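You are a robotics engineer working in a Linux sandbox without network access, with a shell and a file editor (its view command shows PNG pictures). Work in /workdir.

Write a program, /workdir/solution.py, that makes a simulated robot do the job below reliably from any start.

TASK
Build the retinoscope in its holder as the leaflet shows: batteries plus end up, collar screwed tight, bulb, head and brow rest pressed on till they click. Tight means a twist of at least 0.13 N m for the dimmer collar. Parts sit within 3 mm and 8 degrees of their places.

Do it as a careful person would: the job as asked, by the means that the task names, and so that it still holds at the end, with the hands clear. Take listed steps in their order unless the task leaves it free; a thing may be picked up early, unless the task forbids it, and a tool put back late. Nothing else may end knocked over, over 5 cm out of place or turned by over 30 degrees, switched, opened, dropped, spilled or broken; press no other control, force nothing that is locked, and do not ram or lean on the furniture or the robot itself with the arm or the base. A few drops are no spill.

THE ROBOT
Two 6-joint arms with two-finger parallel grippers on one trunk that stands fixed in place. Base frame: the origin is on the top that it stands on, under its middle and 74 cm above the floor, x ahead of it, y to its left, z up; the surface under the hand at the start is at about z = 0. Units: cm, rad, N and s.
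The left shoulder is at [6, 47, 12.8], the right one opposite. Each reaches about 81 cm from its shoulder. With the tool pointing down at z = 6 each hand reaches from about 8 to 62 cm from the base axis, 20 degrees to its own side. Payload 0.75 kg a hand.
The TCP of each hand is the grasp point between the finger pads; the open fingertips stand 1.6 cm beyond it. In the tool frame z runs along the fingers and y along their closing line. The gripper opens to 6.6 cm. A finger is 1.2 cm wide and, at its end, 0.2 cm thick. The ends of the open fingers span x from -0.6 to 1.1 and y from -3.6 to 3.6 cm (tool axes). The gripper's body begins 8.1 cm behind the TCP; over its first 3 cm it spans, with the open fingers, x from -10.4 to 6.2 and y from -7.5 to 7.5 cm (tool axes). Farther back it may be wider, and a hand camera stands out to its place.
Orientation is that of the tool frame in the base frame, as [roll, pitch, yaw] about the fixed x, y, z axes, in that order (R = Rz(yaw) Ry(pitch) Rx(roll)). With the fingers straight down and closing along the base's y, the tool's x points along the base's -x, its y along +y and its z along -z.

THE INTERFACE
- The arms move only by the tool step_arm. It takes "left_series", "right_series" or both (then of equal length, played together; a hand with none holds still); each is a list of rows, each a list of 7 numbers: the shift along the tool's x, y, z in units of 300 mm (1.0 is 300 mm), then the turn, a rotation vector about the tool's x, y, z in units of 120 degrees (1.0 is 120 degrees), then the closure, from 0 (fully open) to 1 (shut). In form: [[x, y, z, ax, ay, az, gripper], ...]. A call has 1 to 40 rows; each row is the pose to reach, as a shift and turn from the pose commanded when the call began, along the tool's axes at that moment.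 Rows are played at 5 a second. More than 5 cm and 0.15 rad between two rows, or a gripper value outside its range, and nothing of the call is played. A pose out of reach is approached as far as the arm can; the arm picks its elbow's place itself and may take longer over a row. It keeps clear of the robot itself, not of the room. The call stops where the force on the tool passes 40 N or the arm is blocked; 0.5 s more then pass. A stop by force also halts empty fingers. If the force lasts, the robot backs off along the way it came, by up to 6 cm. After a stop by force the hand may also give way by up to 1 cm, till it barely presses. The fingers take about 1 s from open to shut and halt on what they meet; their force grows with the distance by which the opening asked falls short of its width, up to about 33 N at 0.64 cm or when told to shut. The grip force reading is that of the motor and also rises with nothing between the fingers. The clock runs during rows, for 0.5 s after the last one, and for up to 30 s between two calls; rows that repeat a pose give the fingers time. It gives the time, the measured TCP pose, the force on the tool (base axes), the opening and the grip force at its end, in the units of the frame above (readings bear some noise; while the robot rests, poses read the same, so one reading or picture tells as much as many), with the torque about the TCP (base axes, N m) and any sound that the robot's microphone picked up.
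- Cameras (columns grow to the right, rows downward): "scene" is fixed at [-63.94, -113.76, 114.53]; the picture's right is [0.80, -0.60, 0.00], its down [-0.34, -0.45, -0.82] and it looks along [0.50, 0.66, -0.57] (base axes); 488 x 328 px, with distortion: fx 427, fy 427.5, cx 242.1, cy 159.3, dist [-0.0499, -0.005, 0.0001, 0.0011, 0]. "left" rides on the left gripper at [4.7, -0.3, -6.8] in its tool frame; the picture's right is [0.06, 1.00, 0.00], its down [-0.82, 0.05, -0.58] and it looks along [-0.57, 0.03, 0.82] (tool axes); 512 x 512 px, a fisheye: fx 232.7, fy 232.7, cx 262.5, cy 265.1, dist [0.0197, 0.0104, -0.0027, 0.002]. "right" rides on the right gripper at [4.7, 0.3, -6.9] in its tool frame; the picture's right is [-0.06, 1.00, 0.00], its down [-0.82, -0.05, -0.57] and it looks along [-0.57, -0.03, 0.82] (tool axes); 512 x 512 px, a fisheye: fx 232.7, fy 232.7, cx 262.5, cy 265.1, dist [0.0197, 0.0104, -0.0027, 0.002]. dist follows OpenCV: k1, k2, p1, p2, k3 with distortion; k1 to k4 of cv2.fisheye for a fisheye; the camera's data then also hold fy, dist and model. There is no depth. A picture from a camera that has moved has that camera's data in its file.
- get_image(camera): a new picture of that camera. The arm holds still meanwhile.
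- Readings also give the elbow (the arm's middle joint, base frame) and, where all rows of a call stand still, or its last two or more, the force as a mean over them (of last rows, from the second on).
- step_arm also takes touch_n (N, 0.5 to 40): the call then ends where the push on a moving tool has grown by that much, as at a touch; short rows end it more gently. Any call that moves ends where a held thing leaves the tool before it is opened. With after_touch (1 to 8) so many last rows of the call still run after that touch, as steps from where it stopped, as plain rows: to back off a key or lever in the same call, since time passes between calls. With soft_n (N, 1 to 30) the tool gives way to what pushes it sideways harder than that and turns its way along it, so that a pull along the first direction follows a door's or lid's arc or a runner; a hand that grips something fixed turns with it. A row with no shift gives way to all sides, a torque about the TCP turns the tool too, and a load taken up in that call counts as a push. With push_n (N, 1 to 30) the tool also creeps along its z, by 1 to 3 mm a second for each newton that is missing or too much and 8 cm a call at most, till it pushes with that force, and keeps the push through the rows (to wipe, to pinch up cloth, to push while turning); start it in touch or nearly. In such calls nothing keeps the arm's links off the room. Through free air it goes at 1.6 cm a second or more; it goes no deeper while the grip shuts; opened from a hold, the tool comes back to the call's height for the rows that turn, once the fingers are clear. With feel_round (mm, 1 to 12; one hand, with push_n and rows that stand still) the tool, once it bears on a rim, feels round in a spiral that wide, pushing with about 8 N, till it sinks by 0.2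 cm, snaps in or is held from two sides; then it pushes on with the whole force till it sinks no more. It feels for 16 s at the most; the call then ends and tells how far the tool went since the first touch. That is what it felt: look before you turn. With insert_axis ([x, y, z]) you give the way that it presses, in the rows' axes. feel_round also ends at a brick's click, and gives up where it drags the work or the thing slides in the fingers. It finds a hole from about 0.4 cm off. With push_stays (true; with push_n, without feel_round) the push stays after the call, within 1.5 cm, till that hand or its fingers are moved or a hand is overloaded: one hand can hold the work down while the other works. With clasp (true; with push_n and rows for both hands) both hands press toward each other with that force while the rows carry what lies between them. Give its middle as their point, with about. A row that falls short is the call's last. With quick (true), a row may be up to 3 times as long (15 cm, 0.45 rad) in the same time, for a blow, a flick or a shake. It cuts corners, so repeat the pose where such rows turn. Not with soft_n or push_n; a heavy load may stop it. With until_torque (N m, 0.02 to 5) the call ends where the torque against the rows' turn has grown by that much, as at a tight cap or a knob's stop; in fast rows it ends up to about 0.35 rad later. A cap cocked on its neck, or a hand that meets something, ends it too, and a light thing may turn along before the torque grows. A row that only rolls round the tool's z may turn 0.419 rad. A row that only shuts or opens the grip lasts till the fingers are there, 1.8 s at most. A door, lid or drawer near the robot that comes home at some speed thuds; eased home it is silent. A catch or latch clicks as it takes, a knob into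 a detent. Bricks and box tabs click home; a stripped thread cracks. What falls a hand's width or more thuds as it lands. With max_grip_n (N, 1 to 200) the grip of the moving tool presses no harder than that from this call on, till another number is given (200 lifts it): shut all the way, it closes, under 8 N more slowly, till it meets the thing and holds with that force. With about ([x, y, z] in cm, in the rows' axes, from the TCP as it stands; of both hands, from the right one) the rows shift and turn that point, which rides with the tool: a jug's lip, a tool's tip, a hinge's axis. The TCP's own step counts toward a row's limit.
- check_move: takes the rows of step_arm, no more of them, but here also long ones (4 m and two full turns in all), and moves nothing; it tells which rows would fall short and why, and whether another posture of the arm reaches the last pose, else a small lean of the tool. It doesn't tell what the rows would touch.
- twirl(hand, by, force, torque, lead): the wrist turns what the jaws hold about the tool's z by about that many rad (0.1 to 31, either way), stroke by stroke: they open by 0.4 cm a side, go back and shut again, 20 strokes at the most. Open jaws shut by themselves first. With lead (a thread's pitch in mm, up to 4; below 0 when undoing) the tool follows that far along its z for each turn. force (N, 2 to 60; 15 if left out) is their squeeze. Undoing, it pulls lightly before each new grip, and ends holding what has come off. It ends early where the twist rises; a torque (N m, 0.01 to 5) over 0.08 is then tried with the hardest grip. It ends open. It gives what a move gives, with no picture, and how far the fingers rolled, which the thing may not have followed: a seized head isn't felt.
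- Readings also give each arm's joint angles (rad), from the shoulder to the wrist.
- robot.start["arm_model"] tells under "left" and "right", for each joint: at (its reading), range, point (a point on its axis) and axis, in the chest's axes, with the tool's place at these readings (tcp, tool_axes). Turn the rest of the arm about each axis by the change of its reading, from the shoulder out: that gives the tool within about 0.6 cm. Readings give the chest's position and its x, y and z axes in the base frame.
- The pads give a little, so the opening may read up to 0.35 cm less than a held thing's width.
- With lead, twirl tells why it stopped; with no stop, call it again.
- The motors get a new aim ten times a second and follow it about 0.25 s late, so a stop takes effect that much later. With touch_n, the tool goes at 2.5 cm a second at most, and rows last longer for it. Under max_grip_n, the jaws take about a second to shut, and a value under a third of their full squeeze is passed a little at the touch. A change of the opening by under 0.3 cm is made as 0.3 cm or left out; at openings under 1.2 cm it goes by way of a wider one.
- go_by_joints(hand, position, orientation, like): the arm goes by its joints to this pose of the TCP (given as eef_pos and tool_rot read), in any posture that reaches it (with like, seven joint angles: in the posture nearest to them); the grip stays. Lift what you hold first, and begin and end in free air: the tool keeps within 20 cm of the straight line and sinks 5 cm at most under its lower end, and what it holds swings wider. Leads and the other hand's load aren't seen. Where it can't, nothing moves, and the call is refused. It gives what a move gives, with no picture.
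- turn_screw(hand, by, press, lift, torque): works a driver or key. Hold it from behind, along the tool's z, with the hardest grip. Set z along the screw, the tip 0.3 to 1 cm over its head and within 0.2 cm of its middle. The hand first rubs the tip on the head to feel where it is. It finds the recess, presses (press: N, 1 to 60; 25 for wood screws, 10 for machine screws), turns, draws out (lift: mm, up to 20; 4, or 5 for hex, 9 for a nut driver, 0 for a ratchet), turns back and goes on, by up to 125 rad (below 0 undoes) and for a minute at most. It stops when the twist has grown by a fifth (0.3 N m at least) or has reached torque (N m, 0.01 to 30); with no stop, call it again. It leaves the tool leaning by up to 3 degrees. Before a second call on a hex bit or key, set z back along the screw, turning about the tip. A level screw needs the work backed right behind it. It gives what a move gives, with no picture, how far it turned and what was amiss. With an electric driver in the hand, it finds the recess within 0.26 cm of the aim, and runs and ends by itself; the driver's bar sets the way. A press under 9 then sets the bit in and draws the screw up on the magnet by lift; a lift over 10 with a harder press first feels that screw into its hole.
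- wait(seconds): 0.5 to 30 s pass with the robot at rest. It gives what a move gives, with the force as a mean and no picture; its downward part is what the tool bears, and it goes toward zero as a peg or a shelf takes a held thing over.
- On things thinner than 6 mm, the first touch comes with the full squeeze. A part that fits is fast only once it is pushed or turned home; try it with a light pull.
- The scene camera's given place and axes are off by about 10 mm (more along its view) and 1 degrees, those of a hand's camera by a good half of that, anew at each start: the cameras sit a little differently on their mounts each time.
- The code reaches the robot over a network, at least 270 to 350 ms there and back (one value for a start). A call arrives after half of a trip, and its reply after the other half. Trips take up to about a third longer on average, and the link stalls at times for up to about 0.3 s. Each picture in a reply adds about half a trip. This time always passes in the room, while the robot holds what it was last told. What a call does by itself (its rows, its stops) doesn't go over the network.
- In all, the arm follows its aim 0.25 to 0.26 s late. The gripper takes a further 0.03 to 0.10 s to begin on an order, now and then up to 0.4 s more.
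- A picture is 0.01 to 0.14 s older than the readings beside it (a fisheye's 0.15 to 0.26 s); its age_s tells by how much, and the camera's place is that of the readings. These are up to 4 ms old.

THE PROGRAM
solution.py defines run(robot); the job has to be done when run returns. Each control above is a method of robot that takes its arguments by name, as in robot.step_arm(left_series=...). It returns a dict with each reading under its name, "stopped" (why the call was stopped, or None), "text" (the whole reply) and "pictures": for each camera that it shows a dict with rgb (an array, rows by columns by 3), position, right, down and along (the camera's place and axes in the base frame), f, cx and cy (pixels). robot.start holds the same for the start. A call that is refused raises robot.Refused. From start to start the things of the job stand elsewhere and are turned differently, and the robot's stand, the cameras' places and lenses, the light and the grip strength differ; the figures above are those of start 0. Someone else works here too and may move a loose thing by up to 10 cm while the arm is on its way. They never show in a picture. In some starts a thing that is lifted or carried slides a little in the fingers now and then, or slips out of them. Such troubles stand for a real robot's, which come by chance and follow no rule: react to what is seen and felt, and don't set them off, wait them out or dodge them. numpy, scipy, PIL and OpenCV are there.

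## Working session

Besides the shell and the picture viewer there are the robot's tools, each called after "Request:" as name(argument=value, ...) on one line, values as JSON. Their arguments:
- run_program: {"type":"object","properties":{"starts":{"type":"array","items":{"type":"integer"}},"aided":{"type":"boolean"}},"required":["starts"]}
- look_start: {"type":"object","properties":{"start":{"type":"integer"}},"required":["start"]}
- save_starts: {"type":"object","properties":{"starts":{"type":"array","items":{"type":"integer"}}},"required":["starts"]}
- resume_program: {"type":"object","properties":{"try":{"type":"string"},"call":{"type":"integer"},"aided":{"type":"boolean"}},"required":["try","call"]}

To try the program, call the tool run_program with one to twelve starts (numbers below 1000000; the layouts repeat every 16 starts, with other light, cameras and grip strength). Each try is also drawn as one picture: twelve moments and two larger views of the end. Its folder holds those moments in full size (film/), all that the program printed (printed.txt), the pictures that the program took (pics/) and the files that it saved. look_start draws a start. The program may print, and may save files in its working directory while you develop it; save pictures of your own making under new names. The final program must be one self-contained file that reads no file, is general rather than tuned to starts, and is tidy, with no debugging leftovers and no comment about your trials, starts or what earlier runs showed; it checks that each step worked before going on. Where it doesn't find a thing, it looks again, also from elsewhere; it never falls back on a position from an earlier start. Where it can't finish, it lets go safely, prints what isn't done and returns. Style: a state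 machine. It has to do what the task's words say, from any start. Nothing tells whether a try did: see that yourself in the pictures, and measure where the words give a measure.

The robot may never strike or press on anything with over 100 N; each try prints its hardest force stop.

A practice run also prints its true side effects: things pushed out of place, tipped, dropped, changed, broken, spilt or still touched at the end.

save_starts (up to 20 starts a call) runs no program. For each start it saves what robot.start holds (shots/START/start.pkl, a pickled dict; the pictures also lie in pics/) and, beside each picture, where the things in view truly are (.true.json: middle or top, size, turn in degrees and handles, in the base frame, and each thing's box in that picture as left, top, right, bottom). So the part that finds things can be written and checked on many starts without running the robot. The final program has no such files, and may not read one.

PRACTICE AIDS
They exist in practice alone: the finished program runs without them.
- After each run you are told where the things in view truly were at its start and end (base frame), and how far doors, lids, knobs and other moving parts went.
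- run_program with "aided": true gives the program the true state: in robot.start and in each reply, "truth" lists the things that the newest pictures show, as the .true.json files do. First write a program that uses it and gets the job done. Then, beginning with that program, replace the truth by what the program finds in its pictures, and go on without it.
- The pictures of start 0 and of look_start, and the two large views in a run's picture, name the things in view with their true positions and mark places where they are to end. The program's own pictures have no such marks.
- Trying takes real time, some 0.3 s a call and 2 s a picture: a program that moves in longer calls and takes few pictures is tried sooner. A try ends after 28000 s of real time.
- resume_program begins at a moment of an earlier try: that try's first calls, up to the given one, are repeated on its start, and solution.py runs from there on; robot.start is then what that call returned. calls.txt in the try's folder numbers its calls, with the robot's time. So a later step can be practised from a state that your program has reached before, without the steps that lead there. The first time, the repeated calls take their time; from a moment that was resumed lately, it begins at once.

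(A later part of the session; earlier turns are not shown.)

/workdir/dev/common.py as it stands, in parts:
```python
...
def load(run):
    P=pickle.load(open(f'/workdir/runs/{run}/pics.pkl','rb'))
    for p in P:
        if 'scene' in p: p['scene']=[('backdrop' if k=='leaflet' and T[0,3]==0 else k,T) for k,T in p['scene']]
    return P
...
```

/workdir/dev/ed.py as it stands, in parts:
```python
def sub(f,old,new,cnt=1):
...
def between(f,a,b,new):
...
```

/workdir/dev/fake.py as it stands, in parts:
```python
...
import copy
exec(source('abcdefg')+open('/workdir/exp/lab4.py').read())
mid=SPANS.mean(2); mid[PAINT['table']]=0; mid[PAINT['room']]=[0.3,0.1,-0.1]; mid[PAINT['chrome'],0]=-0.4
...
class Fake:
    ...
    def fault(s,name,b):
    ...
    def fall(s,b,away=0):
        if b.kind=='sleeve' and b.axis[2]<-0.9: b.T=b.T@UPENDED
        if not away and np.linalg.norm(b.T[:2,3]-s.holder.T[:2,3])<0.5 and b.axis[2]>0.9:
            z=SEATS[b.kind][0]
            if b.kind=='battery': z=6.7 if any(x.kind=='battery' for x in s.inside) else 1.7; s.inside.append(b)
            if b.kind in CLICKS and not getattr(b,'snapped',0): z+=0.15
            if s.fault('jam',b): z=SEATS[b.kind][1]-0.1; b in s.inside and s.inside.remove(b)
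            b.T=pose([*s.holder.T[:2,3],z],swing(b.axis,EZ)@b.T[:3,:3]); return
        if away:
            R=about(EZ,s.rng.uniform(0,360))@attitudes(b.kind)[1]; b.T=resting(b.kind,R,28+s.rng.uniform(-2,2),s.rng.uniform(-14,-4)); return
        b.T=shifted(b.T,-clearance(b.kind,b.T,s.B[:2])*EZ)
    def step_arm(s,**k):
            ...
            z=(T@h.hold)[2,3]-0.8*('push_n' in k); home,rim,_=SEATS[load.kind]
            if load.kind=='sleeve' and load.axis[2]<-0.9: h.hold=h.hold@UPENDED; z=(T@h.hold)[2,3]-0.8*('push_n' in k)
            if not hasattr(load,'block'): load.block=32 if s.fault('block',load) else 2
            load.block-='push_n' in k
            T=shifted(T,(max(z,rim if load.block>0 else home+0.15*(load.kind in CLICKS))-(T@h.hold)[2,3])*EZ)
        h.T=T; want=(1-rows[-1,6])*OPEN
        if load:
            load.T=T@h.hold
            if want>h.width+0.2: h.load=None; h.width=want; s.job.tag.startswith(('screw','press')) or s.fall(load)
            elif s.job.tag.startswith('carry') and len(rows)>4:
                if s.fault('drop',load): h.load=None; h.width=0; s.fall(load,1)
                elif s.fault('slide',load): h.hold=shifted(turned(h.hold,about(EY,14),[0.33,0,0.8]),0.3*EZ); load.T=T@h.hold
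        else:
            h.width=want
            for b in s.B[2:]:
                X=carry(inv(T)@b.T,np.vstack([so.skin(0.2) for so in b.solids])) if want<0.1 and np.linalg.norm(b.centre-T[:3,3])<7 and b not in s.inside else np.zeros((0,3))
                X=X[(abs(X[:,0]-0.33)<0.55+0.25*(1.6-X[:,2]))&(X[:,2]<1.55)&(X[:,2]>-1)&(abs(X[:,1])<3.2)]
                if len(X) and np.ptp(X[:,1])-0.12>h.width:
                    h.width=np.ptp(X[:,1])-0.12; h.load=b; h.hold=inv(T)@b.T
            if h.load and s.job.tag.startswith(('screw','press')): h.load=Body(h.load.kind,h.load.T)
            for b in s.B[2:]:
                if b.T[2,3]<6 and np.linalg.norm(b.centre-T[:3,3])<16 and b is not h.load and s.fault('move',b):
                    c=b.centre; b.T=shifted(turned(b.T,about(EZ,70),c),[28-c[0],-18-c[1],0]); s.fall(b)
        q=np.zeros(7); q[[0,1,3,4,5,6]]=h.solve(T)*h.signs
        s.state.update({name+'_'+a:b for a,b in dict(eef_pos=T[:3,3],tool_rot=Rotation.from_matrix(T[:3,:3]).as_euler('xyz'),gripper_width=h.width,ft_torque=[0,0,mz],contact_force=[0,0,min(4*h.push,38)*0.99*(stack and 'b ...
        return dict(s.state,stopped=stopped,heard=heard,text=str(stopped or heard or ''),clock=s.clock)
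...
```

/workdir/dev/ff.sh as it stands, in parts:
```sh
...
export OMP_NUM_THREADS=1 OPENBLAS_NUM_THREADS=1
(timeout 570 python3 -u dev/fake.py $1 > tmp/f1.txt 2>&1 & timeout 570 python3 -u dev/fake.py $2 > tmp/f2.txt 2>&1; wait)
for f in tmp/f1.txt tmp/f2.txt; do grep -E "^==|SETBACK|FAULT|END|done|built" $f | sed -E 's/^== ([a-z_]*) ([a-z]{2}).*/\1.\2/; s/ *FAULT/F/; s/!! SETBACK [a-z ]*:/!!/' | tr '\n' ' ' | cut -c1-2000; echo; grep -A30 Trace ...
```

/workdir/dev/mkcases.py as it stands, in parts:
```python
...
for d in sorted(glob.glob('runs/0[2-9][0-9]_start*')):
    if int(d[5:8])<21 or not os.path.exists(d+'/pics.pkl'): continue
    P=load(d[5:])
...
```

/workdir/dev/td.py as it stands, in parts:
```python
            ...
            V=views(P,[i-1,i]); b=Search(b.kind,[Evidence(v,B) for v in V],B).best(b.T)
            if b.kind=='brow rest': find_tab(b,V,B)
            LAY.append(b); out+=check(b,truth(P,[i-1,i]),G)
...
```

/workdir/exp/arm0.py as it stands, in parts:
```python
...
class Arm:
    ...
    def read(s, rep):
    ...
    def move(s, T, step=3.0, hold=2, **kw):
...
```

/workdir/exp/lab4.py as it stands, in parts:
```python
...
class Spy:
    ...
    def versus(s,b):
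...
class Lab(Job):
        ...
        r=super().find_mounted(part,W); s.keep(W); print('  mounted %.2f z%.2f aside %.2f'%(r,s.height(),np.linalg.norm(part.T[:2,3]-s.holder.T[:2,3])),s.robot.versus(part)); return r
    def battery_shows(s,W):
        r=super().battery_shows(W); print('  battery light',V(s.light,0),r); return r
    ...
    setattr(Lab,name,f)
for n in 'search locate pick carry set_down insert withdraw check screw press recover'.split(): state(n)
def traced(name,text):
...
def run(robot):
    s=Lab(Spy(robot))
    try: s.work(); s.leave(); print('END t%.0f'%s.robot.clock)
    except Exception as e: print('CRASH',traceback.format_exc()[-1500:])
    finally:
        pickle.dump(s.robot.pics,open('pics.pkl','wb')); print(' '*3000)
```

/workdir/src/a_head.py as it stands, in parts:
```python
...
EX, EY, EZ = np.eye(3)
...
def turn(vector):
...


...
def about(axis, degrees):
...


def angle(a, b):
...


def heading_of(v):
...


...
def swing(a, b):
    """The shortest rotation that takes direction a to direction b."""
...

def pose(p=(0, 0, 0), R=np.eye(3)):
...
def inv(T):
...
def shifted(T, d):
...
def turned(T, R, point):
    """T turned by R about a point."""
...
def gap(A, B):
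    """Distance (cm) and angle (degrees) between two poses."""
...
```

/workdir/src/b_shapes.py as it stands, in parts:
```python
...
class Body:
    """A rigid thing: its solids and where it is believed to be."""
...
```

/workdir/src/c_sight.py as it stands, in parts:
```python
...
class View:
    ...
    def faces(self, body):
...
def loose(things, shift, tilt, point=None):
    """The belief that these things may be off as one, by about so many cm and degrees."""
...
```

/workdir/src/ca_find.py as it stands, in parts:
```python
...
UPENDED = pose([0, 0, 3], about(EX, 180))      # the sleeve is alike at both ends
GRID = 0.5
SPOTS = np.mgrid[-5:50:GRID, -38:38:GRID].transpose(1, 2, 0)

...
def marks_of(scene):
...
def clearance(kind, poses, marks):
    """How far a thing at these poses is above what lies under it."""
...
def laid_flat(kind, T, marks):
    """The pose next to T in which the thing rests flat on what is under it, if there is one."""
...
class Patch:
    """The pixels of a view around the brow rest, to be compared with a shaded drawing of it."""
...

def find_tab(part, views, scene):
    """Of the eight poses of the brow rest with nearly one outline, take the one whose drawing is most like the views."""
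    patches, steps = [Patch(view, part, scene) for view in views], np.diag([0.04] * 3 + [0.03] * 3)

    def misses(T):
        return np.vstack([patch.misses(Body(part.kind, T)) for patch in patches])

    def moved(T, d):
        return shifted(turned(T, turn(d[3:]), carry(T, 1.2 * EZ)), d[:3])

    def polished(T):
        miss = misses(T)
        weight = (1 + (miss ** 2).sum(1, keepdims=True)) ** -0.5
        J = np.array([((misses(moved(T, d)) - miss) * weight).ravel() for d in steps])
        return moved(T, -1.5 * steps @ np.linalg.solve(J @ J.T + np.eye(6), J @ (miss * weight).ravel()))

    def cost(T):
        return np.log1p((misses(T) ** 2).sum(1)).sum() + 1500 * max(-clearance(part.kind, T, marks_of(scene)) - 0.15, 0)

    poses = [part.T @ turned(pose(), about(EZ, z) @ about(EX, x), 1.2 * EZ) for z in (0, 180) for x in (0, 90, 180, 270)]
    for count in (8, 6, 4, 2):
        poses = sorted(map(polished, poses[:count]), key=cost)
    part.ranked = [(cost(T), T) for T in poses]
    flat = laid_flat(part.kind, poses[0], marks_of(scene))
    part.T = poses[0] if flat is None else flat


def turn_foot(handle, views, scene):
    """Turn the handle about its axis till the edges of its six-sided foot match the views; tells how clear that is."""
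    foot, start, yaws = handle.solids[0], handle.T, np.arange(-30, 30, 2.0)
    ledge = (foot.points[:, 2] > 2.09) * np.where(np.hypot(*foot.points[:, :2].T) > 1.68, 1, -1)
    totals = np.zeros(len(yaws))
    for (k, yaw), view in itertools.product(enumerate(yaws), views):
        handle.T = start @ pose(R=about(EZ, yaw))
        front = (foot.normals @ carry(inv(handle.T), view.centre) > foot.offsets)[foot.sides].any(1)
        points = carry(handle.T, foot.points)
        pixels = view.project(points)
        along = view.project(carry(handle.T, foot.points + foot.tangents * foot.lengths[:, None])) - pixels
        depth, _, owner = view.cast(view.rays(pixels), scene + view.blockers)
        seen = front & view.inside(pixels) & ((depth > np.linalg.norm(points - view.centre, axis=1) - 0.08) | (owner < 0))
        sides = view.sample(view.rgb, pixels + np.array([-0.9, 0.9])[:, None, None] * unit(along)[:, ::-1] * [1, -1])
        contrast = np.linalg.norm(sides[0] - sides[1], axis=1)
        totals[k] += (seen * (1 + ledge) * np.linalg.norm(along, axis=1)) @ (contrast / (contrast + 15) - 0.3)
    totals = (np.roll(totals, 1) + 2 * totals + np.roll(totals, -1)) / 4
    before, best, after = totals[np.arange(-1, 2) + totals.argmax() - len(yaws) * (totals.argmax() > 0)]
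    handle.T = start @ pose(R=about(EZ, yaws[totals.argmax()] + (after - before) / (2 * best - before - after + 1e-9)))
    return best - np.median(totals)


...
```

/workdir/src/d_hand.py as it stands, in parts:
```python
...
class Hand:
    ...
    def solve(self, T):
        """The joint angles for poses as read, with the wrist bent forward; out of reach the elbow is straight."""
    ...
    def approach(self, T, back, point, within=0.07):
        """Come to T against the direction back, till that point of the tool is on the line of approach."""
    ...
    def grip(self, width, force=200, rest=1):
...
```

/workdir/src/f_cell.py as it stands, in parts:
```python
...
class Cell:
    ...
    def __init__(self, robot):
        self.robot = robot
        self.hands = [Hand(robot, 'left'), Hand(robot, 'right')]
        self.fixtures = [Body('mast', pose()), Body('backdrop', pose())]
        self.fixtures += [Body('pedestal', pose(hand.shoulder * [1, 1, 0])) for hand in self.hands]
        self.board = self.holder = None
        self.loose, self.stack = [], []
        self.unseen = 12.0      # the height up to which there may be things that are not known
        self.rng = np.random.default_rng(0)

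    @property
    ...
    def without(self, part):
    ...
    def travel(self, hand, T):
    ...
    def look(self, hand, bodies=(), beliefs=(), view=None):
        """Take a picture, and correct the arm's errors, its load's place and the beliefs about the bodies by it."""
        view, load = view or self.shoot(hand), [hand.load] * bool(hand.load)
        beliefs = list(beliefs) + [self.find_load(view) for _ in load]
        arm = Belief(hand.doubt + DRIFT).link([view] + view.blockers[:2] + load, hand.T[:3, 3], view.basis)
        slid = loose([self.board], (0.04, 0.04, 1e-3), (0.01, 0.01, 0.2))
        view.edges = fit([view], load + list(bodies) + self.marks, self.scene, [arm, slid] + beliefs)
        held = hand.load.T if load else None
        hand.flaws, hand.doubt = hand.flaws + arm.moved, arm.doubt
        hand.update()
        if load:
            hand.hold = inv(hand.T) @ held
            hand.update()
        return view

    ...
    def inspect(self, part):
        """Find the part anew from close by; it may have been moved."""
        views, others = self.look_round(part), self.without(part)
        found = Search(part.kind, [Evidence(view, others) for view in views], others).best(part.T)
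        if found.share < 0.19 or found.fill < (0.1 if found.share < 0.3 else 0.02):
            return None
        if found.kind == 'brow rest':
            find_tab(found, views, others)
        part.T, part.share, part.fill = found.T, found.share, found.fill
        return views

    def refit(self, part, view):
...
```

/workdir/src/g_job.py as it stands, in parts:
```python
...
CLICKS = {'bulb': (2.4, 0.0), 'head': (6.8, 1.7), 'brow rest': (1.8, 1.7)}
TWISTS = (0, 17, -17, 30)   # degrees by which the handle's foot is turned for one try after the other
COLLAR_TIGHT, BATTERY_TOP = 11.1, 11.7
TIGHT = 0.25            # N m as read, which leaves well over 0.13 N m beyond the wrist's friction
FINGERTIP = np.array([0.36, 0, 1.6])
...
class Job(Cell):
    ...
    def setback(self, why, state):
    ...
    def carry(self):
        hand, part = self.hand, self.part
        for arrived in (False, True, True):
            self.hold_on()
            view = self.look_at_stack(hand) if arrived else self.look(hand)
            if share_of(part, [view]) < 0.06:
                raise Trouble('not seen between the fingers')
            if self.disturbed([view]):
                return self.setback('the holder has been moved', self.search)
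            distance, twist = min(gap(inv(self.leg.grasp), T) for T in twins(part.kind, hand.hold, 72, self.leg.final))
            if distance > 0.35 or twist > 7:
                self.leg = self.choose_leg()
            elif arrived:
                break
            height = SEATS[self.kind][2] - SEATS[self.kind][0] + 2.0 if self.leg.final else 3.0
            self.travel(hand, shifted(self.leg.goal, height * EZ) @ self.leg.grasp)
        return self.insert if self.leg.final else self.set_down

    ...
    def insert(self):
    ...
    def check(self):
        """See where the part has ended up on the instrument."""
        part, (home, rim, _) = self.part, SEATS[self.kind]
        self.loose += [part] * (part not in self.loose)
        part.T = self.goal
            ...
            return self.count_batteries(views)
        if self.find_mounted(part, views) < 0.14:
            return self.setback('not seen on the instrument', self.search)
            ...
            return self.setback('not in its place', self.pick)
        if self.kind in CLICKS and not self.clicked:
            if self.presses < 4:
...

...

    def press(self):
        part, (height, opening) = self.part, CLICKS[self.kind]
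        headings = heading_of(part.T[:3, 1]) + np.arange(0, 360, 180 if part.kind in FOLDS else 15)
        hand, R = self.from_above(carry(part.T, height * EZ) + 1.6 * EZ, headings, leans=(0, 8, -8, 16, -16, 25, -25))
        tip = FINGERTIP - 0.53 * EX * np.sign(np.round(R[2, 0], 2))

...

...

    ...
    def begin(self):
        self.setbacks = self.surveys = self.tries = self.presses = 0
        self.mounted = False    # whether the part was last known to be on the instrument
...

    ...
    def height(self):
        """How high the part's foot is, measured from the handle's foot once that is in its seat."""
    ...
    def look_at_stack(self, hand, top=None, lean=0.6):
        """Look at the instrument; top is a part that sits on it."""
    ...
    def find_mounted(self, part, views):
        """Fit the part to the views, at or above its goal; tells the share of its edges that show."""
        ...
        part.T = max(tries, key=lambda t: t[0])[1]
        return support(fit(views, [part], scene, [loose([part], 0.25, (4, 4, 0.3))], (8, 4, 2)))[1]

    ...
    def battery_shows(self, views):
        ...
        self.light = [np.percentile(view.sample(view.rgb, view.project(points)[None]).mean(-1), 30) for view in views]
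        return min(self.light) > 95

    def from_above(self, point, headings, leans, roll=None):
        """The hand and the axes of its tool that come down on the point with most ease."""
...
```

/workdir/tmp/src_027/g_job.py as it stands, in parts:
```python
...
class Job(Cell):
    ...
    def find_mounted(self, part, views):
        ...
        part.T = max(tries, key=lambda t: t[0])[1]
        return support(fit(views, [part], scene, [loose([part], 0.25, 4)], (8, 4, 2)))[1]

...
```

```bash
cd /workdir; export OMP_NUM_THREADS=1 OPENBLAS_NUM_THREADS=1; python3 - <<'E'
import sys; sys.path.insert(0,'dev')
from ed import *
between('src/ca_find.py',"def find_tab(","def turn_foot(",'''class Drawing:
    """Compares poses of the brow rest, which have nearly one outline, by how like the views its drawing is."""

    def __init__(self, part, views, scene):
        self.part, self.marks = part, marks_of(scene)
        self.patches = [Patch(view, part, scene) for view in views]

    def misses(self, T):
        return np.vstack([patch.misses(Body(self.part.kind, T)) for patch in self.patches])

    def cost(self, T):
        sunk = max(-clearance(self.part.kind, T, self.marks) - 0.15, 0)
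        return np.log1p((self.misses(T) ** 2).sum(1)).sum() + 1500 * sunk

    def polished(self, T):
        def moved(d):
            return shifted(turned(T, turn(d[3:]), carry(T, 1.2 * EZ)), d[:3])

        steps, miss = np.diag([0.04] * 3 + [0.03] * 3), self.misses(T)
        weight = (1 + (miss ** 2).sum(1, keepdims=True)) ** -0.5
        J = np.array([((self.misses(moved(d)) - miss) * weight).ravel() for d in steps])
        return moved(-1.5 * steps @ np.linalg.solve(J @ J.T + np.eye(6), J @ (miss * weight).ravel()))

    def find_tab(self):
        """The pose with the tab on the side where it is."""
        poses = [self.part.T @ turned(pose(), about(EZ, z) @ about(EX, x), 1.2 * EZ) for z in (0, 180) for x in (0, 90, 180, 270)]
        for count in (8, 6, 4, 2):
            poses = sorted(map(self.polished, poses[:count]), key=self.cost)
        flat = laid_flat(self.part.kind, poses[0], self.marks)
        return poses[0] if flat is None else flat

    def lead(self):
        """How much more like the views the part is as it stands than end for end."""
        poses = [self.part.T, self.part.T @ END_FOR_END]
        for _ in range(3):
            poses = [self.polished(T) for T in poses]
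        return self.cost(poses[1]) - self.cost(poses[0])


''')
sub('src/ca_find.py',"GRID = 0.5\n","END_FOR_END = pose(R=about(EZ, 180))\nGRID = 0.5\n")
sub('src/f_cell.py',"""        if found.kind == 'brow rest':
            find_tab(found, views, others)
        part.T, part.share, part.fill = found.T, found.share, found.fill
        return views
""","""        before, part.T, part.share, part.fill = part.T, found.T, found.share, found.fill
        if part.kind == 'brow rest':
            T = Drawing(part, views, others).find_tab()
            part.T = T if T[:3, 0] @ before[:3, 0] > 0 else T @ END_FOR_END
            distance, twist = gap(part.T, before)
            self.lead *= distance < 1.5 and twist < 30
            self.weigh_ends(part, views)
        return views

    def weigh_ends(self, part, views):
        \"\"\"Add what the views tell about which end of the brow rest is the round one, and believe the sum.\"\"\"
        self.last_lead = Drawing(part, views, self.without(part)).lead()
        self.lead += np.clip(self.last_lead, -100, 100)
        if self.lead < 0:
            part.T, self.lead = part.T @ END_FOR_END, -self.lead
""")
sub('src/f_cell.py',"""        self.rng = np.random.default_rng(0)
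""","""        self.lead = 0.0         # how much speaks for the brow rest's round end being where it is believed
        self.rng = np.random.default_rng(0)
""")
sub('src/g_job.py',"""                return self.setback('the holder has been moved', self.search)
            distance, twist""","""                return self.setback('the holder has been moved', self.search)
            if self.kind == 'brow rest':
                self.weigh_ends(part, [view])
                hand.hold = inv(hand.T) @ part.T
            distance, twist""")
between('src/g_job.py',"        if self.find_mounted(part, views) < 0.14:","        if self.kind in CLICKS and not self.clicked:","""        if self.find_mounted(part, views) < 0.21:
            return self.setback('not seen on the instrument', self.search)
        aside = np.linalg.norm(part.T[:2, 3] - self.holder.T[:2, 3])
        if self.kind == 'battery' or self.height() > home + 0.55 * (rim - home) or angle(part.axis, EZ) > 9 or aside > 0.7:
            return self.setback('not in its place', self.pick)
        if self.kind in ('head', 'brow rest') and not self.clicked and self.turns < 3:
            if self.kind == 'brow rest':
                self.weigh_ends(part, views)
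            skew = angle(part.T[:3, 0] * [1, 1, 0], self.holder.T[:3, 0])
            if skew > 90 or self.kind == 'head' and skew > 3:
                self.turns += 1
                return self.straighten if skew < 25 else self.setback('it faces the wrong way', self.pick)
""")
sub('src/g_job.py',"""    def press(self):""","""    def straighten(self):
        \"\"\"Turn the head, while it is still loose, to the front by closing the pads on its faces.\"\"\"
        head, pads = self.part, FINGERTIP * EX
        headings = heading_of(self.holder.T[:3, 0]) + np.array([0, 180])
        hand, R = self.from_above(carry(head.T, 6.6 * EZ), headings, LEANS)
        self.travel(hand, pose(carry(head.T, 12.5 * EZ) - R @ pads, R))
        hand.grip(4.2)
        self.look_at_stack(hand, head)
        hand.approach(pose(carry(head.T, 6.6 * EZ) - R @ pads, R), EZ, pads, 0.1)
        hand.grip(0, 8, rest=6)
        hand.grip(4.2, rest=3)
        hand.move(shifted(hand.T, 6 * EZ), 1.2)
        self.goal = pose(self.goal[:3, 3], self.holder.T[:3, :3])
        return self.check

    def press(self):""")
sub('src/g_job.py',"headings, leans=(0, 8, -8, 16, -16, 25, -25))","headings, LEANS)")
sub('src/g_job.py',"COLLAR_TIGHT, BATTERY_TOP","LEANS = (0, 8, -8, 16, -16, 25, -25)\nCOLLAR_TIGHT, BATTERY_TOP")
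sub('src/g_job.py',"self.setbacks = self.surveys = self.tries = self.presses = 0","self.setbacks = self.surveys = self.tries = self.turns = self.presses = 0")
sub('src/g_job.py',"[loose([part], 0.25, (4, 4, 0.3))]","[loose([part], 0.25, 4)]")
sub('src/g_job.py',"return min(self.light) > 95","return min(self.light) > 60")
# logging
sub('exp/lab4.py',"    def battery_shows(s,W):","""    def weigh_ends(s,part,W):
        T=part.T; super().weigh_ends(part,W); print('  ends %+.0f sum %.0f%s'%(s.last_lead,s.lead,' FLIPPED'*(T is not part.T)),s.robot.versus(part))
    def battery_shows(s,W):""")
sub('exp/lab4.py',"check screw press recover","check screw straighten press recover")
sub('exp/lab4.py',"pickle.dump(s.robot.pics,open('pics.pkl','wb')); print","[pickle.dump(s.robot.pics[k:k+40],open('pics%02d.pkl'%(k//40),'wb')) for k in range(0,len(s.robot.pics),40)]; print")
sub('dev/common.py',"P=pickle.load(open(f'/workdir/runs/{run}/pics.pkl','rb'))","P=[p for f in sorted(glob.glob(f'/workdir/runs/{run}/pics*.pkl')) for p in pickle.load(open(f,'rb'))]")
sub('dev/td.py',"find_tab(b,V,B)","b.T=Drawing(b,V,B).find_tab()")
sub('dev/fake.py',"s.job.tag.startswith(('screw','press')) or","s.job.tag.startswith(('screw','press','straighten')) or")
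sub('dev/fake.py',"if h.load and s.job.tag.startswith(('screw','press')):","if h.load and s.job.tag.startswith('straighten'): h.load.T=pose(h.load.T[:3,3],s.holder.T[:3,:3])\n            if h.load and s.job.tag.startswith(('screw','press','straighten')):")
sub('dev/fake.py',"            b.T=pose([*s.holder.T[:2,3],z],swing(b.axis,EZ)@b.T[:3,:3]); return","            b.T=pose([*s.holder.T[:2,3],z],about(EZ,7*bool(s.fault('skew',b)))@swing(b.axis,EZ)@b.T[:3,:3]); return")
sub('dev/fake.py',"            for b in s.B[2:]:\n                if b.T[2,3]<6","            if np.linalg.norm(s.holder.centre-T[:3,3])<17 and s.fault('move',s.holder): s.holder.T=shifted(s.holder.T,[3,5,0])\n            for b in s.B[2:]:\n                if b.T[2,3]<6")
sub('dev/fake.py',"        if load:\n            load.T=T@h.hold","        if load and np.linalg.norm(s.holder.centre-T[:3,3])<19 and s.fault('carry',s.holder): s.holder.T=shifted(s.holder.T,[3,5,0])\n        if load:\n            load.T=T@h.hold")
E
sed -i "s/os.path.exists(d+'\/pics.pkl')/glob.glob(d+'\/pics*.pkl')/" dev/mkcases.py; bash dev/ff.sh "3 carry:holder skew:head" "8 move:holder"
```

```text
search.ha locate.ha pick.ha F carry:holder carry.ha !! the holder has been moved search.ha carry.ha insert.ha check.ha locate.ba pick.ba carry.ba insert.ba check.ba locate.ba pick.ba carry.ba insert.ba check.ba locate.co pick.co carry.co insert.co check.co screw.co locate.bu pick.bu carry.bu set_down.bu locate.bu pick.bu carry.bu insert.bu check.bu locate.sl pick.sl carry.sl insert.sl check.sl locate.he pick.he carry.he insert.he F skew:head check.he straighten.he check.he press.he check.he locate.br pick.br carry.br insert.br check.br press.br check.br The retinoscope is built. END [] 

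search.ha locate.ha F move:holder !! something else has been moved search.ha locate.ha pick.ha carry.ha set_down.ha locate.ha pick.ha carry.ha insert.ha check.ha locate.ba pick.ba carry.ba set_down.ba locate.ba pick.ba carry.ba insert.ba check.ba locate.ba pick.ba carry.ba insert.ba check.ba locate.co pick.co carry.co insert.co check.co screw.co locate.bu pick.bu carry.bu insert.bu check.bu locate.sl pick.sl carry.sl insert.sl check.sl locate.he pick.he carry.he insert.he check.he press.he check.he locate.br pick.br carry.br set_down.br locate.br pick.br carry.br insert.br check.br press.br check.br The retinoscope is built. END [] 
```

```bash
cd /workdir; cp -r src tmp/src_030; cat src/*.py exp/lab4.py > solution.py; python3 -c "import ast;ast.parse(open('solution.py').read())"
```

```text
(no output)
```

Request:
run_program(starts=[32,33,34,37,38,39,40,41,42,43,44,46], aided=true)

```text
start 32: the program ran to its end; ended at 1452 s after 621 calls; force stops 0; side effects: none; picture: runs/030_start32/film.png
truly, at the start (base frame, cm): handle holder middle [18.4, 5.3, 1.7], turned 9.0 degrees; retinoscope handle middle [23.5, -0.1, 2.7], turned -25.0 degrees; battery middle [14.2, -14.7, 3.3], turned -90.0 degrees; battery middle [19.8, -15.7, 3.3], turned -172.0 degrees; focusing sleeve middle [1.9, -12.9, 1.3], turned 97.0 degrees; dimmer collar middle [19.7, -23.9, 2.3], turned -102.0 degrees; retinoscope bulb middle [18.4, -19.3, 1.4], turned 88.0 degrees; retinoscope head middle [9.6, -13.0, 2.0], turned -168.0 degrees; brow rest middle [7.1, -18.2, 1.5], turned 14.0 degrees; orange t-shirt middle [30.2, 48.7, 2.8], its own corners (two of the hem, then the upper outer ends) [[23.9, 50.5, 0.2], [26.7, 41.8, 0.2], [29.8, 39.1, 0.1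], [25.8, 56.9, 0.1]], the middle of its top edge [40.1, 46.6, 0.2], 20% lying open; retinoscope board middle [14.2, -14.7, 1.4], turned -90.0 degrees; retinoscope leaflet middle [51.5, -7.3, 13.3], turned -85.0 degrees
truly, at the end (base frame, cm): handle holder middle [18.4, 5.3, 1.7], turned 9.0 degrees; retinoscope handle middle [18.4, 5.3, 6.6], turned -111.0 degrees; focusing sleeve middle [18.4, 5.3, 14.0], turned -66.0 degrees; dimmer collar middle [18.4, 5.3, 12.6], turned -53.0 degrees; retinoscope head middle [18.4, 5.3, 17.6], turned 8.0 degrees; brow rest middle [18.4, 5.3, 21.3], turned 6.0 degrees; orange t-shirt middle [30.2, 48.7, 2.8], its own corners (two of the hem, then the upper outer ends) [[23.9, 50.5, 0.2], [26.7, 41.8, 0.2], [29.8, 39.1, 0.1], [25.8, 56.9, 0.1]], the middle of its top edge [40.1, 46.6, 0.2], 20% lying open; retinoscope board middle [14.2, -14.7, 1.4], turned -90.0 degrees; retinoscope leaflet middle [51.5, -7.3, 13.3], turned -85.0 degrees

start 33: the program ran to its end; ended at 1927 s after 803 calls; force stops 0; side effects: none; picture: runs/030_start33/film.png
truly, at the start (base frame, cm): handle holder middle [16.7, 8.8, 1.7], turned 31.0 degrees; retinoscope handle middle [6.1, -19.0, 6.2], turned -113.0 degrees; battery middle [21.1, -23.6, 3.3], turned 159.0 degrees; battery middle [8.4, -27.4, 1.3], turned 178.0 degrees; focusing sleeve middle [17.7, -16.5, 2.3], turned -172.0 degrees; dimmer collar middle [5.2, -24.7, 1.9], turned 97.0 degrees; retinoscope bulb middle [10.7, -12.6, 1.4], turned -96.0 degrees; retinoscope head middle [5.5, -12.9, 2.0], turned 66.0 degrees; brow rest middle [12.7, -19.4, 1.5], turned -133.0 degrees; orange t-shirt middle [30.2, 48.7, 2.8], its own corners (two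 of the hem, then the upper outer ends) [[23.9, 50.5, 0.2], [26.7, 41.8, 0.2], [29.8, 39.1, 0.1], [25.8, 56.9, 0.1]], the middle of its top edge [40.1, 46.6, 0.2], 20% lying open; retinoscope board middle [14.6, -14.6, 1.4], turned -89.0 degrees
truly, at the end (base frame, cm): handle holder middle [16.7, 8.8, 1.7], turned 30.0 degrees; retinoscope handle middle [16.7, 8.8, 6.6], turned -153.0 degrees; focusing sleeve middle [16.7, 8.7, 14.0], turned -29.0 degrees; dimmer collar middle [16.7, 8.8, 12.6], turned 30.0 degrees; retinoscope head middle [16.7, 8.8, 17.6], turned 31.0 degrees; brow rest middle [16.7, 8.8, 21.3], turned -151.0 degrees; orange t-shirt middle [30.2, 48.7, 2.8], its own corners (two of the hem, then the upper outer ends) [[23.9, 50.5, 0.2], [26.7, 41.8, 0.2], [29.8, 39.1, 0.1], [25.8, 56.9, 0.1]], the middle of its top edge [40.1, 46.6, 0.2], 20% lying open; retinoscope board middle [14.6, -14.6, 1.4], turned -89.0 degrees

start 34: the program ran to its end; ended at 1361 s after 577 calls; force stops 0; side effects: none; picture: runs/030_start34/film.png
truly, at the start (base frame, cm): handle holder middle [20.8, 8.4, 1.7], turned 75.0 degrees; retinoscope handle middle [19.8, -10.2, 6.2], turned -93.0 degrees; battery middle [7.7, -15.1, 3.3], turned 25.0 degrees; battery middle [13.3, -21.9, 3.3], turned -53.0 degrees; focusing sleeve middle [14.0, -12.2, 2.3], turned 133.0 degrees; dimmer collar middle [19.5, -16.2, 2.3], turned -93.0 degrees; retinoscope head middle [19.6, -24.4, 2.0], turned 108.0 degrees; brow rest middle [6.7, -23.5, 1.5], turned -1.0 degrees; orange t-shirt middle [30.2, 48.7, 2.8], its own corners (two of the hem, then the upper outer ends) [[23.9, 50.5, 0.2], [26.8, 41.8, 0.2], [29.8, 39.1, 0.1], [25.8,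 56.9, 0.1]], the middle of its top edge [40.2, 46.6, 0.2], 20% lying open; retinoscope board middle [13.5, -15.9, 1.4], turned -93.0 degrees
truly, at the end (base frame, cm): handle holder middle [20.8, 8.4, 1.7], turned 75.0 degrees; retinoscope handle middle [20.8, 8.4, 6.6], turned -47.0 degrees; focusing sleeve middle [20.9, 8.4, 14.0], turned -160.0 degrees; dimmer collar middle [20.8, 8.4, 12.6], turned -161.0 degrees; retinoscope head middle [20.8, 8.4, 17.6], turned 77.0 degrees; brow rest middle [20.8, 8.4, 21.3], turned 77.0 degrees; orange t-shirt middle [30.2, 48.7, 2.8], its own corners (two of the hem, then the upper outer ends) [[23.9, 50.5, 0.2], [26.8, 41.8, 0.2], [29.8, 39.1, 0.1], [25.8, 56.9, 0.1]], the middle of its top edge [40.2, 46.6, 0.2], 20% lying open; retinoscope board middle [13.5, -15.9, 1.4], turned -93.0 degrees; retinoscope leaflet middle [55.3, 1.8, 13.3], turned -90.0 degrees

start 37: the program ran to its end; ended at 1224 s after 509 calls; force stops 0; side effects: none; picture: runs/030_start37/film.png
truly, at the start (base frame, cm): handle holder middle [19.0, 6.8, 1.7], turned 119.0 degrees; retinoscope handle middle [20.2, -8.7, 6.2], turned -90.0 degrees; battery middle [14.2, -14.7, 3.3], turned -90.0 degrees; battery middle [7.5, -13.9, 3.3], turned 73.0 degrees; focusing sleeve middle [14.2, -8.7, 2.3], turned -90.0 degrees; dimmer collar middle [20.2, -14.7, 2.3], turned -90.0 degrees; retinoscope bulb middle [9.4, -9.8, 1.4], turned 105.0 degrees; retinoscope head middle [3.8, -21.9, 1.8], turned -48.0 degrees; brow rest middle [14.5, -21.3, 1.7], turned 13.0 degrees; orange t-shirt middle [30.2, 48.7, 2.8], its own corners (two of the hem, then the upper outer ends) [[23.9, 50.5, 0.2], [26.8, 41.8, 0.2],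 [29.8, 39.1, 0.1], [25.8, 56.9, 0.1]], the middle of its top edge [40.2, 46.6, 0.2], 20% lying open; retinoscope leaflet middle [52.2, -3.5, 13.3], turned -108.0 degrees; retinoscope board middle [14.2, -14.7, 1.4], turned -90.0 degrees
truly, at the end (base frame, cm): handle holder middle [19.0, 6.8, 1.7], turned 119.0 degrees; retinoscope handle middle [19.1, 6.7, 6.6], turned -63.0 degrees; focusing sleeve middle [19.1, 6.8, 14.0], turned 20.0 degrees; dimmer collar middle [19.1, 6.7, 12.6], turned -138.0 degrees; retinoscope head middle [19.1, 6.7, 17.6], turned 122.0 degrees; brow rest middle [19.1, 6.7, 21.3], turned 123.0 degrees; orange t-shirt middle [30.2, 48.7, 2.8], its own corners (two of the hem, then the upper outer ends) [[23.9, 50.5, 0.2], [26.8, 41.8, 0.2], [29.8, 39.1, 0.1], [25.8, 56.9, 0.1]], the middle of its top edge [40.2, 46.6, 0.2], 20% lying open; retinoscope board middle [14.2, -14.7, 1.4], turned -90.0 degrees; retinoscope leaflet middle [52.2, -3.5, 13.3], turned -108.0 degrees

start 38: the program ran to its end; ended at 1300 s after 341 calls; force stops 0; side effects: none; picture: runs/030_start38/film.png
truly, at the start (base frame, cm): handle holder middle [21.4, 11.2, 1.7], turned -103.0 degrees; retinoscope handle middle [30.1, -6.8, 1.6], turned 84.0 degrees; battery middle [11.3, -14.2, 3.3], turned -177.0 degrees; battery middle [14.2, -20.7, 3.3], turned -50.0 degrees; focusing sleeve middle [14.2, -8.7, 2.3], turned -90.0 degrees; dimmer collar middle [20.2, -14.7, 2.3], turned -90.0 degrees; retinoscope bulb middle [5.3, -11.9, 1.4], turned 48.0 degrees; retinoscope head middle [20.2, -20.7, 4.2], turned -90.0 degrees; brow rest middle [8.2, -20.2, 1.8], turned -90.0 degrees; retinoscope leaflet middle [52.3, 6.7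, 13.3], turned -105.0 degrees; retinoscope board middle [14.2, -14.7, 1.4], turned -90.0 degrees
truly, at the end (base frame, cm):

start 39: the program ran to its end; ended at 1422 s after 601 calls; force stops 0; side effects: none; picture: runs/030_start39/film.png
truly, at the start (base frame, cm): handle holder middle [21.5, 7.9, 1.7], turned 23.0 degrees; retinoscope handle middle [20.6, -0.3, 2.5], turned -177.0 degrees; battery middle [7.1, -15.8, 3.3], turned 16.0 degrees; battery middle [15.2, -21.5, 3.3], turned -51.0 degrees; focusing sleeve middle [2.9, -21.2, 1.3], turned -83.0 degrees; dimmer collar middle [21.3, -15.6, 2.3], turned -91.0 degrees; retinoscope bulb middle [14.5, -11.2, 1.4], turned 44.0 degrees; retinoscope head middle [21.2, -21.6, 4.2], turned -91.0 degrees; brow rest middle [12.8, -15.5, 1.5], turned -73.0 degrees; orange t-shirt middle [30.2, 48.7, 2.8], its own corners (two of the hem, then the upper outer ends) [[23.9, 50.5, 0.2], [26.7, 41.8, 0.2], [29.8, 39.1, 0.1], [25.8, 56.9, 0.1]], the middle of its top edge [40.1, 46.6, 0.2], 20% lying open; retinoscope board middle [15.3, -15.5, 1.4], turned -91.0 degrees
truly, at the end (base frame, cm): handle holder middle [21.5, 7.9, 1.7], turned 23.0 degrees; retinoscope handle middle [21.5, 7.9, 6.6], turned -157.0 degrees; focusing sleeve middle [21.5, 7.9, 14.0], turned 151.0 degrees; dimmer collar middle [21.5, 7.9, 12.6], turned -54.0 degrees; retinoscope head middle [21.5, 7.9, 17.6], turned 25.0 degrees; brow rest middle [21.5, 7.9, 21.3], turned 24.0 degrees; orange t-shirt middle [30.2, 48.7, 2.8], its own corners (two of the hem, then the upper outer ends) [[23.9, 50.5, 0.2], [26.7, 41.8, 0.2], [29.8, 39.1, 0.1], [25.8, 56.9, 0.1]], the middle of its top edge [40.1,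 46.6, 0.2], 20% lying open; retinoscope board middle [15.3, -15.5, 1.4], turned -91.0 degrees; retinoscope leaflet middle [53.4, -5.5, 13.3], turned -74.0 degrees

start 40: the program ran to its end; ended at 1556 s after 624 calls; force stops 0; side effects: none; picture: runs/030_start40/film.png
truly, at the start (base frame, cm): handle holder middle [21.6, 6.7, 1.7], turned -109.0 degrees; retinoscope handle middle [28.8, -0.5, 1.6], turned 156.0 degrees; battery middle [4.8, -23.4, 3.3], turned -180.0 degrees; battery middle [12.1, -28.3, 1.3], turned -180.0 degrees; focusing sleeve middle [11.3, -8.0, 2.3], turned -11.0 degrees; dimmer collar middle [16.2, -10.9, 2.3], turned 87.0 degrees; retinoscope bulb middle [5.9, -15.1, 1.4], turned -23.0 degrees; retinoscope head middle [17.9, -20.7, 2.0], turned 165.0 degrees; brow rest middle [9.5, -16.2, 1.5], turned 72.0 degrees; retinoscope leaflet middle [51.9, -0.3, 13.3], turned -83.0 degrees; retinoscope board middle [14.2, -14.7, 1.4], turned -90.0 degrees
truly, at the end (base frame, cm): handle holder middle [21.6, 6.7, 1.7], turned -109.0 degrees; retinoscope handle middle [21.6, 6.7, 6.6], turned 70.0 degrees; focusing sleeve middle [21.5, 6.7, 14.0], turned -109.0 degrees; dimmer collar middle [21.6, 6.7, 12.6], turned -146.0 degrees; retinoscope head middle [21.6, 6.7, 17.6], turned -107.0 degrees; brow rest middle [21.6, 6.7, 21.3], turned -104.0 degrees; orange t-shirt middle [30.2, 48.7, 2.8], its own corners (two of the hem, then the upper outer ends) [[23.9, 50.5, 0.2], [26.7, 41.8, 0.2], [29.8, 39.1, 0.1], [25.8, 56.9, 0.1]], the middle of its top edge [40.1, 46.6, 0.2], 20% lying open; retinoscope board middle [14.2, -14.7, 1.4], turned -90.0 degrees; retinoscope leaflet middle [51.9, -0.3,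 13.3], turned -83.0 degrees

start 41: the program ran to its end; ended at 1415 s after 572 calls; force stops 0; side effects: none; picture: runs/030_start41/film.png
truly, at the start (base frame, cm): handle holder middle [20.1, 12.7, 1.7], turned 51.0 degrees; retinoscope handle middle [20.2, -8.7, 6.2], turned -90.0 degrees; battery middle [14.2, -14.7, 3.3], turned -90.0 degrees; battery middle [7.1, -13.2, 3.3], turned -113.0 degrees; focusing sleeve middle [14.2, -8.7, 2.3], turned -90.0 degrees; dimmer collar middle [3.8, -20.8, 2.0], turned -176.0 degrees; retinoscope bulb middle [8.2, -8.7, 2.5], turned -90.0 degrees; retinoscope head middle [10.6, -19.8, 2.0], turned -177.0 degrees; brow rest middle [20.1, -25.8, 0.9], turned -1.0 degrees; retinoscope leaflet middle [55.4, -6.3, 13.3], turned -75.0 degrees; retinoscope board middle [14.2, -14.7, 1.4], turned -90.0 degrees
truly, at the end (base frame, cm): handle holder middle [20.1, 12.7, 1.7], turned 51.0 degrees; retinoscope handle middle [20.1, 12.7, 6.6], turned 107.0 degrees; focusing sleeve middle [20.1, 12.7, 14.0], turned -27.0 degrees; dimmer collar middle [20.1, 12.7, 12.6], turned -78.0 degrees; retinoscope head middle [20.1, 12.7, 17.6], turned 50.0 degrees; brow rest middle [20.1, 12.7, 21.3], turned 46.0 degrees; orange t-shirt middle [30.2, 48.7, 2.8], its own corners (two of the hem, then the upper outer ends) [[23.9, 50.5, 0.2], [26.7, 41.8, 0.2], [29.8, 39.1, 0.1], [25.8, 56.9, 0.1]], the middle of its top edge [40.1, 46.6, 0.2], 20% lying open; retinoscope board middle [14.2, -14.5, 1.4], turned -91.0 degrees; retinoscope leaflet middle [55.4, -6.3, 13.3], turned -75.0 degrees

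start 42: the program ran to its end; ended at 1292 s after 512 calls; force stops 0; side effects: none; picture: runs/030_start42/film.png
truly, at the start (base frame, cm): handle holder middle [20.8, 4.0, 1.7], turned -95.0 degrees; retinoscope handle middle [19.6, -8.6, 6.2], turned -90.0 degrees; battery middle [5.6, -12.2, 3.3], turned 159.0 degrees; battery middle [13.6, -20.6, 3.3], turned -50.0 degrees; focusing sleeve middle [13.6, -8.6, 2.3], turned -90.0 degrees; dimmer collar middle [19.6, -14.6, 2.3], turned -90.0 degrees; retinoscope bulb middle [9.7, -9.5, 1.4], turned 23.0 degrees; retinoscope head middle [19.6, -20.6, 4.2], turned -90.0 degrees; brow rest middle [5.4, -23.2, 1.5], turned -163.0 degrees; retinoscope leaflet middle [50.5, 6.2, 13.3], turned -108.0 degrees; retinoscope board middle [13.6, -14.6, 1.4], turned -90.0 degrees
truly, at the end (base frame, cm): handle holder middle [20.8, 4.0, 1.7], turned -95.0 degrees; retinoscope handle middle [20.7, 4.0, 6.6], turned 22.0 degrees; focusing sleeve middle [20.7, 4.0, 14.0], turned -179.0 degrees; dimmer collar middle [20.7, 4.0, 12.6], turned 25.0 degrees; retinoscope head middle [20.7, 4.0, 17.6], turned -94.0 degrees; brow rest middle [20.7, 4.0, 21.3], turned -96.0 degrees; orange t-shirt middle [30.2, 48.7, 2.8], its own corners (two of the hem, then the upper outer ends) [[23.9, 50.5, 0.2], [26.7, 41.8, 0.2], [29.8, 39.1, 0.1], [25.8, 56.9, 0.1]], the middle of its top edge [40.1, 46.6, 0.2], 20% lying open; retinoscope board middle [13.6, -14.6, 1.4], turned -90.0 degrees; retinoscope leaflet middle [50.5, 6.2, 13.3], turned -108.0 degrees

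start 43: the program ran to its end; ended at 1323 s after 542 calls; force stops 0; side effects: none; picture: runs/030_start43/film.png
truly, at the start (base frame, cm): handle holder middle [21.7, 9.3, 1.7], turned -60.0 degrees; retinoscope handle middle [21.4, -7.9, 6.2], turned -92.0 degrees; battery middle [19.8, -13.1, 3.3], turned -98.0 degrees; battery middle [1.7, -20.2, 1.3], turned 89.0 degrees; focusing sleeve middle [15.4, -7.8, 2.3], turned -92.0 degrees; dimmer collar middle [8.8, -12.6, 2.3], turned 66.0 degrees; retinoscope bulb middle [14.6, -15.9, 1.4], turned 81.0 degrees; retinoscope head middle [21.1, -19.9, 4.2], turned -92.0 degrees; brow rest middle [12.7, -23.6, 1.4], turned 31.0 degrees; retinoscope leaflet middle [52.8, -2.4, 13.3], turned -81.0 degrees; retinoscope board middle [15.3, -13.8, 1.4], turned -92.0 degrees
truly, at the end (base frame, cm): handle holder middle [21.7, 9.3, 1.7], turned -59.0 degrees; retinoscope handle middle [21.7, 9.4, 6.6], turned -61.0 degrees; focusing sleeve middle [21.7, 9.3, 14.0], turned -146.0 degrees; dimmer collar middle [21.7, 9.4, 12.6], turned 13.0 degrees; retinoscope head middle [21.7, 9.4, 17.6], turned 123.0 degrees; brow rest middle [21.7, 9.4, 21.3], turned -59.0 degrees; orange t-shirt middle [30.2, 48.7, 2.8], its own corners (two of the hem, then the upper outer ends) [[23.9, 50.5, 0.2], [26.7, 41.8, 0.2], [29.8, 39.1, 0.1], [25.8, 56.9, 0.1]], the middle of its top edge [40.1, 46.6, 0.2], 20% lying open; retinoscope board middle [15.3, -13.7, 1.4], turned -92.0 degrees; retinoscope leaflet middle [52.8, -2.4, 13.3], turned -81.0 degrees

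start 44: the program ran to its end; ended at 1267 s after 531 calls; force stops 0; side effects: none; picture: runs/030_start44/film.png
truly, at the start (base frame, cm): handle holder middle [15.7, -2.5, 1.7], turned 42.0 degrees; retinoscope handle middle [7.5, -23.2, 6.2], turned 37.0 degrees; battery middle [12.9, -23.6, 3.3], turned -86.0 degrees; battery middle [10.3, -30.3, 3.3], turned -167.0 degrees; focusing sleeve middle [12.5, -17.6, 2.3], turned -86.0 degrees; dimmer collar middle [18.9, -23.2, 2.3], turned -86.0 degrees; retinoscope bulb middle [16.2, -19.0, 1.5], turned -141.0 degrees; retinoscope head middle [19.3, -29.1, 4.2], turned -86.0 degrees; brow rest middle [5.5, -31.2, 1.5], turned -90.0 degrees; orange t-shirt middle [30.2, 38.7, 2.8], its own corners (two of the hem, then the upper outer ends) [[23.9, 40.5, 0.2], [26.8, 31.8, 0.2], [29.8, 29.1, 0.1], [25.8, 46.9, 0.1]], the middle of its top edge [40.2, 36.6, 0.2], 20% lying open; retinoscope leaflet middle [56.7, -11.5, 13.3], turned -83.0 degrees; retinoscope board middle [12.9, -23.6, 1.4], turned -86.0 degrees
truly, at the end (base frame, cm): handle holder middle [15.7, -2.5, 1.7], turned 42.0 degrees; retinoscope handle middle [15.7, -2.5, 6.6], turned 39.0 degrees; focusing sleeve middle [15.7, -2.5, 14.0], turned -143.0 degrees; dimmer collar middle [15.7, -2.5, 12.6], turned -39.0 degrees; retinoscope head middle [15.7, -2.5, 17.6], turned 45.0 degrees; brow rest middle [15.7, -2.5, 21.3], turned 42.0 degrees; orange t-shirt middle [30.2, 38.7, 2.8], its own corners (two of the hem, then the upper outer ends) [[23.9, 40.5, 0.2], [26.8, 31.8, 0.2], [29.8, 29.1, 0.1], [25.8, 46.9, 0.1]], the middle of its top edge [40.2, 36.6, 0.2], 20% lying open; retinoscope board middle [12.9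, -23.6, 1.4], turned -86.0 degrees; retinoscope leaflet middle [56.7, -11.5, 13.3], turned -83.0 degrees

start 46: the program ran to its end; ended at 1252 s after 515 calls; force stops 0; side effects: none; picture: runs/030_start46/film.png
truly, at the start (base frame, cm): handle holder middle [21.9, 7.7, 1.7], turned 95.0 degrees; retinoscope handle middle [19.9, -7.8, 6.2], turned -88.0 degrees; battery middle [14.1, -14.0, 3.3], turned -88.0 degrees; battery middle [9.3, -10.8, 3.3], turned 138.0 degrees; focusing sleeve middle [13.9, -8.0, 2.3], turned -88.0 degrees; dimmer collar middle [21.5, -13.3, 2.3], turned -92.0 degrees; retinoscope bulb middle [-0.4, -15.2, 0.6], turned 165.0 degrees; retinoscope head middle [20.3, -19.8, 4.2], turned -88.0 degrees; brow rest middle [8.3, -19.7, 1.8], turned -88.0 degrees; orange t-shirt middle [30.2, 48.7, 2.8], its own corners (two of the hem, then the upper outer ends) [[23.9, 50.5, 0.2], [26.7, 41.8, 0.2], [29.8, 39.1, 0.1], [25.8, 56.9, 0.1]], the middle of its top edge [40.1, 46.6, 0.2], 20% lying open
truly, at the end (base frame, cm): handle holder middle [21.9, 7.7, 1.7], turned 95.0 degrees; retinoscope handle middle [21.9, 7.7, 6.6], turned -88.0 degrees; focusing sleeve middle [21.9, 7.7, 14.0], turned 15.0 degrees; dimmer collar middle [21.9, 7.7, 12.6], turned -50.0 degrees; retinoscope head middle [21.9, 7.7, 17.6], turned 96.0 degrees; brow rest middle [21.9, 7.7, 21.3], turned 96.0 degrees; orange t-shirt middle [30.2, 48.7, 2.8], its own corners (two of the hem, then the upper outer ends) [[23.9, 50.5, 0.2], [26.7, 41.8, 0.2], [29.8, 39.1, 0.1], [25.8, 56.9, 0.1]], the middle of its top edge [40.1, 46.6, 0.2], 20% lying open; retinoscope board middle [14.1, -14.1, 1.4], turned -88.0 degrees; retinoscope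 leaflet middle [54.2, 2.7, 13.3], turned -87.0 degrees
```

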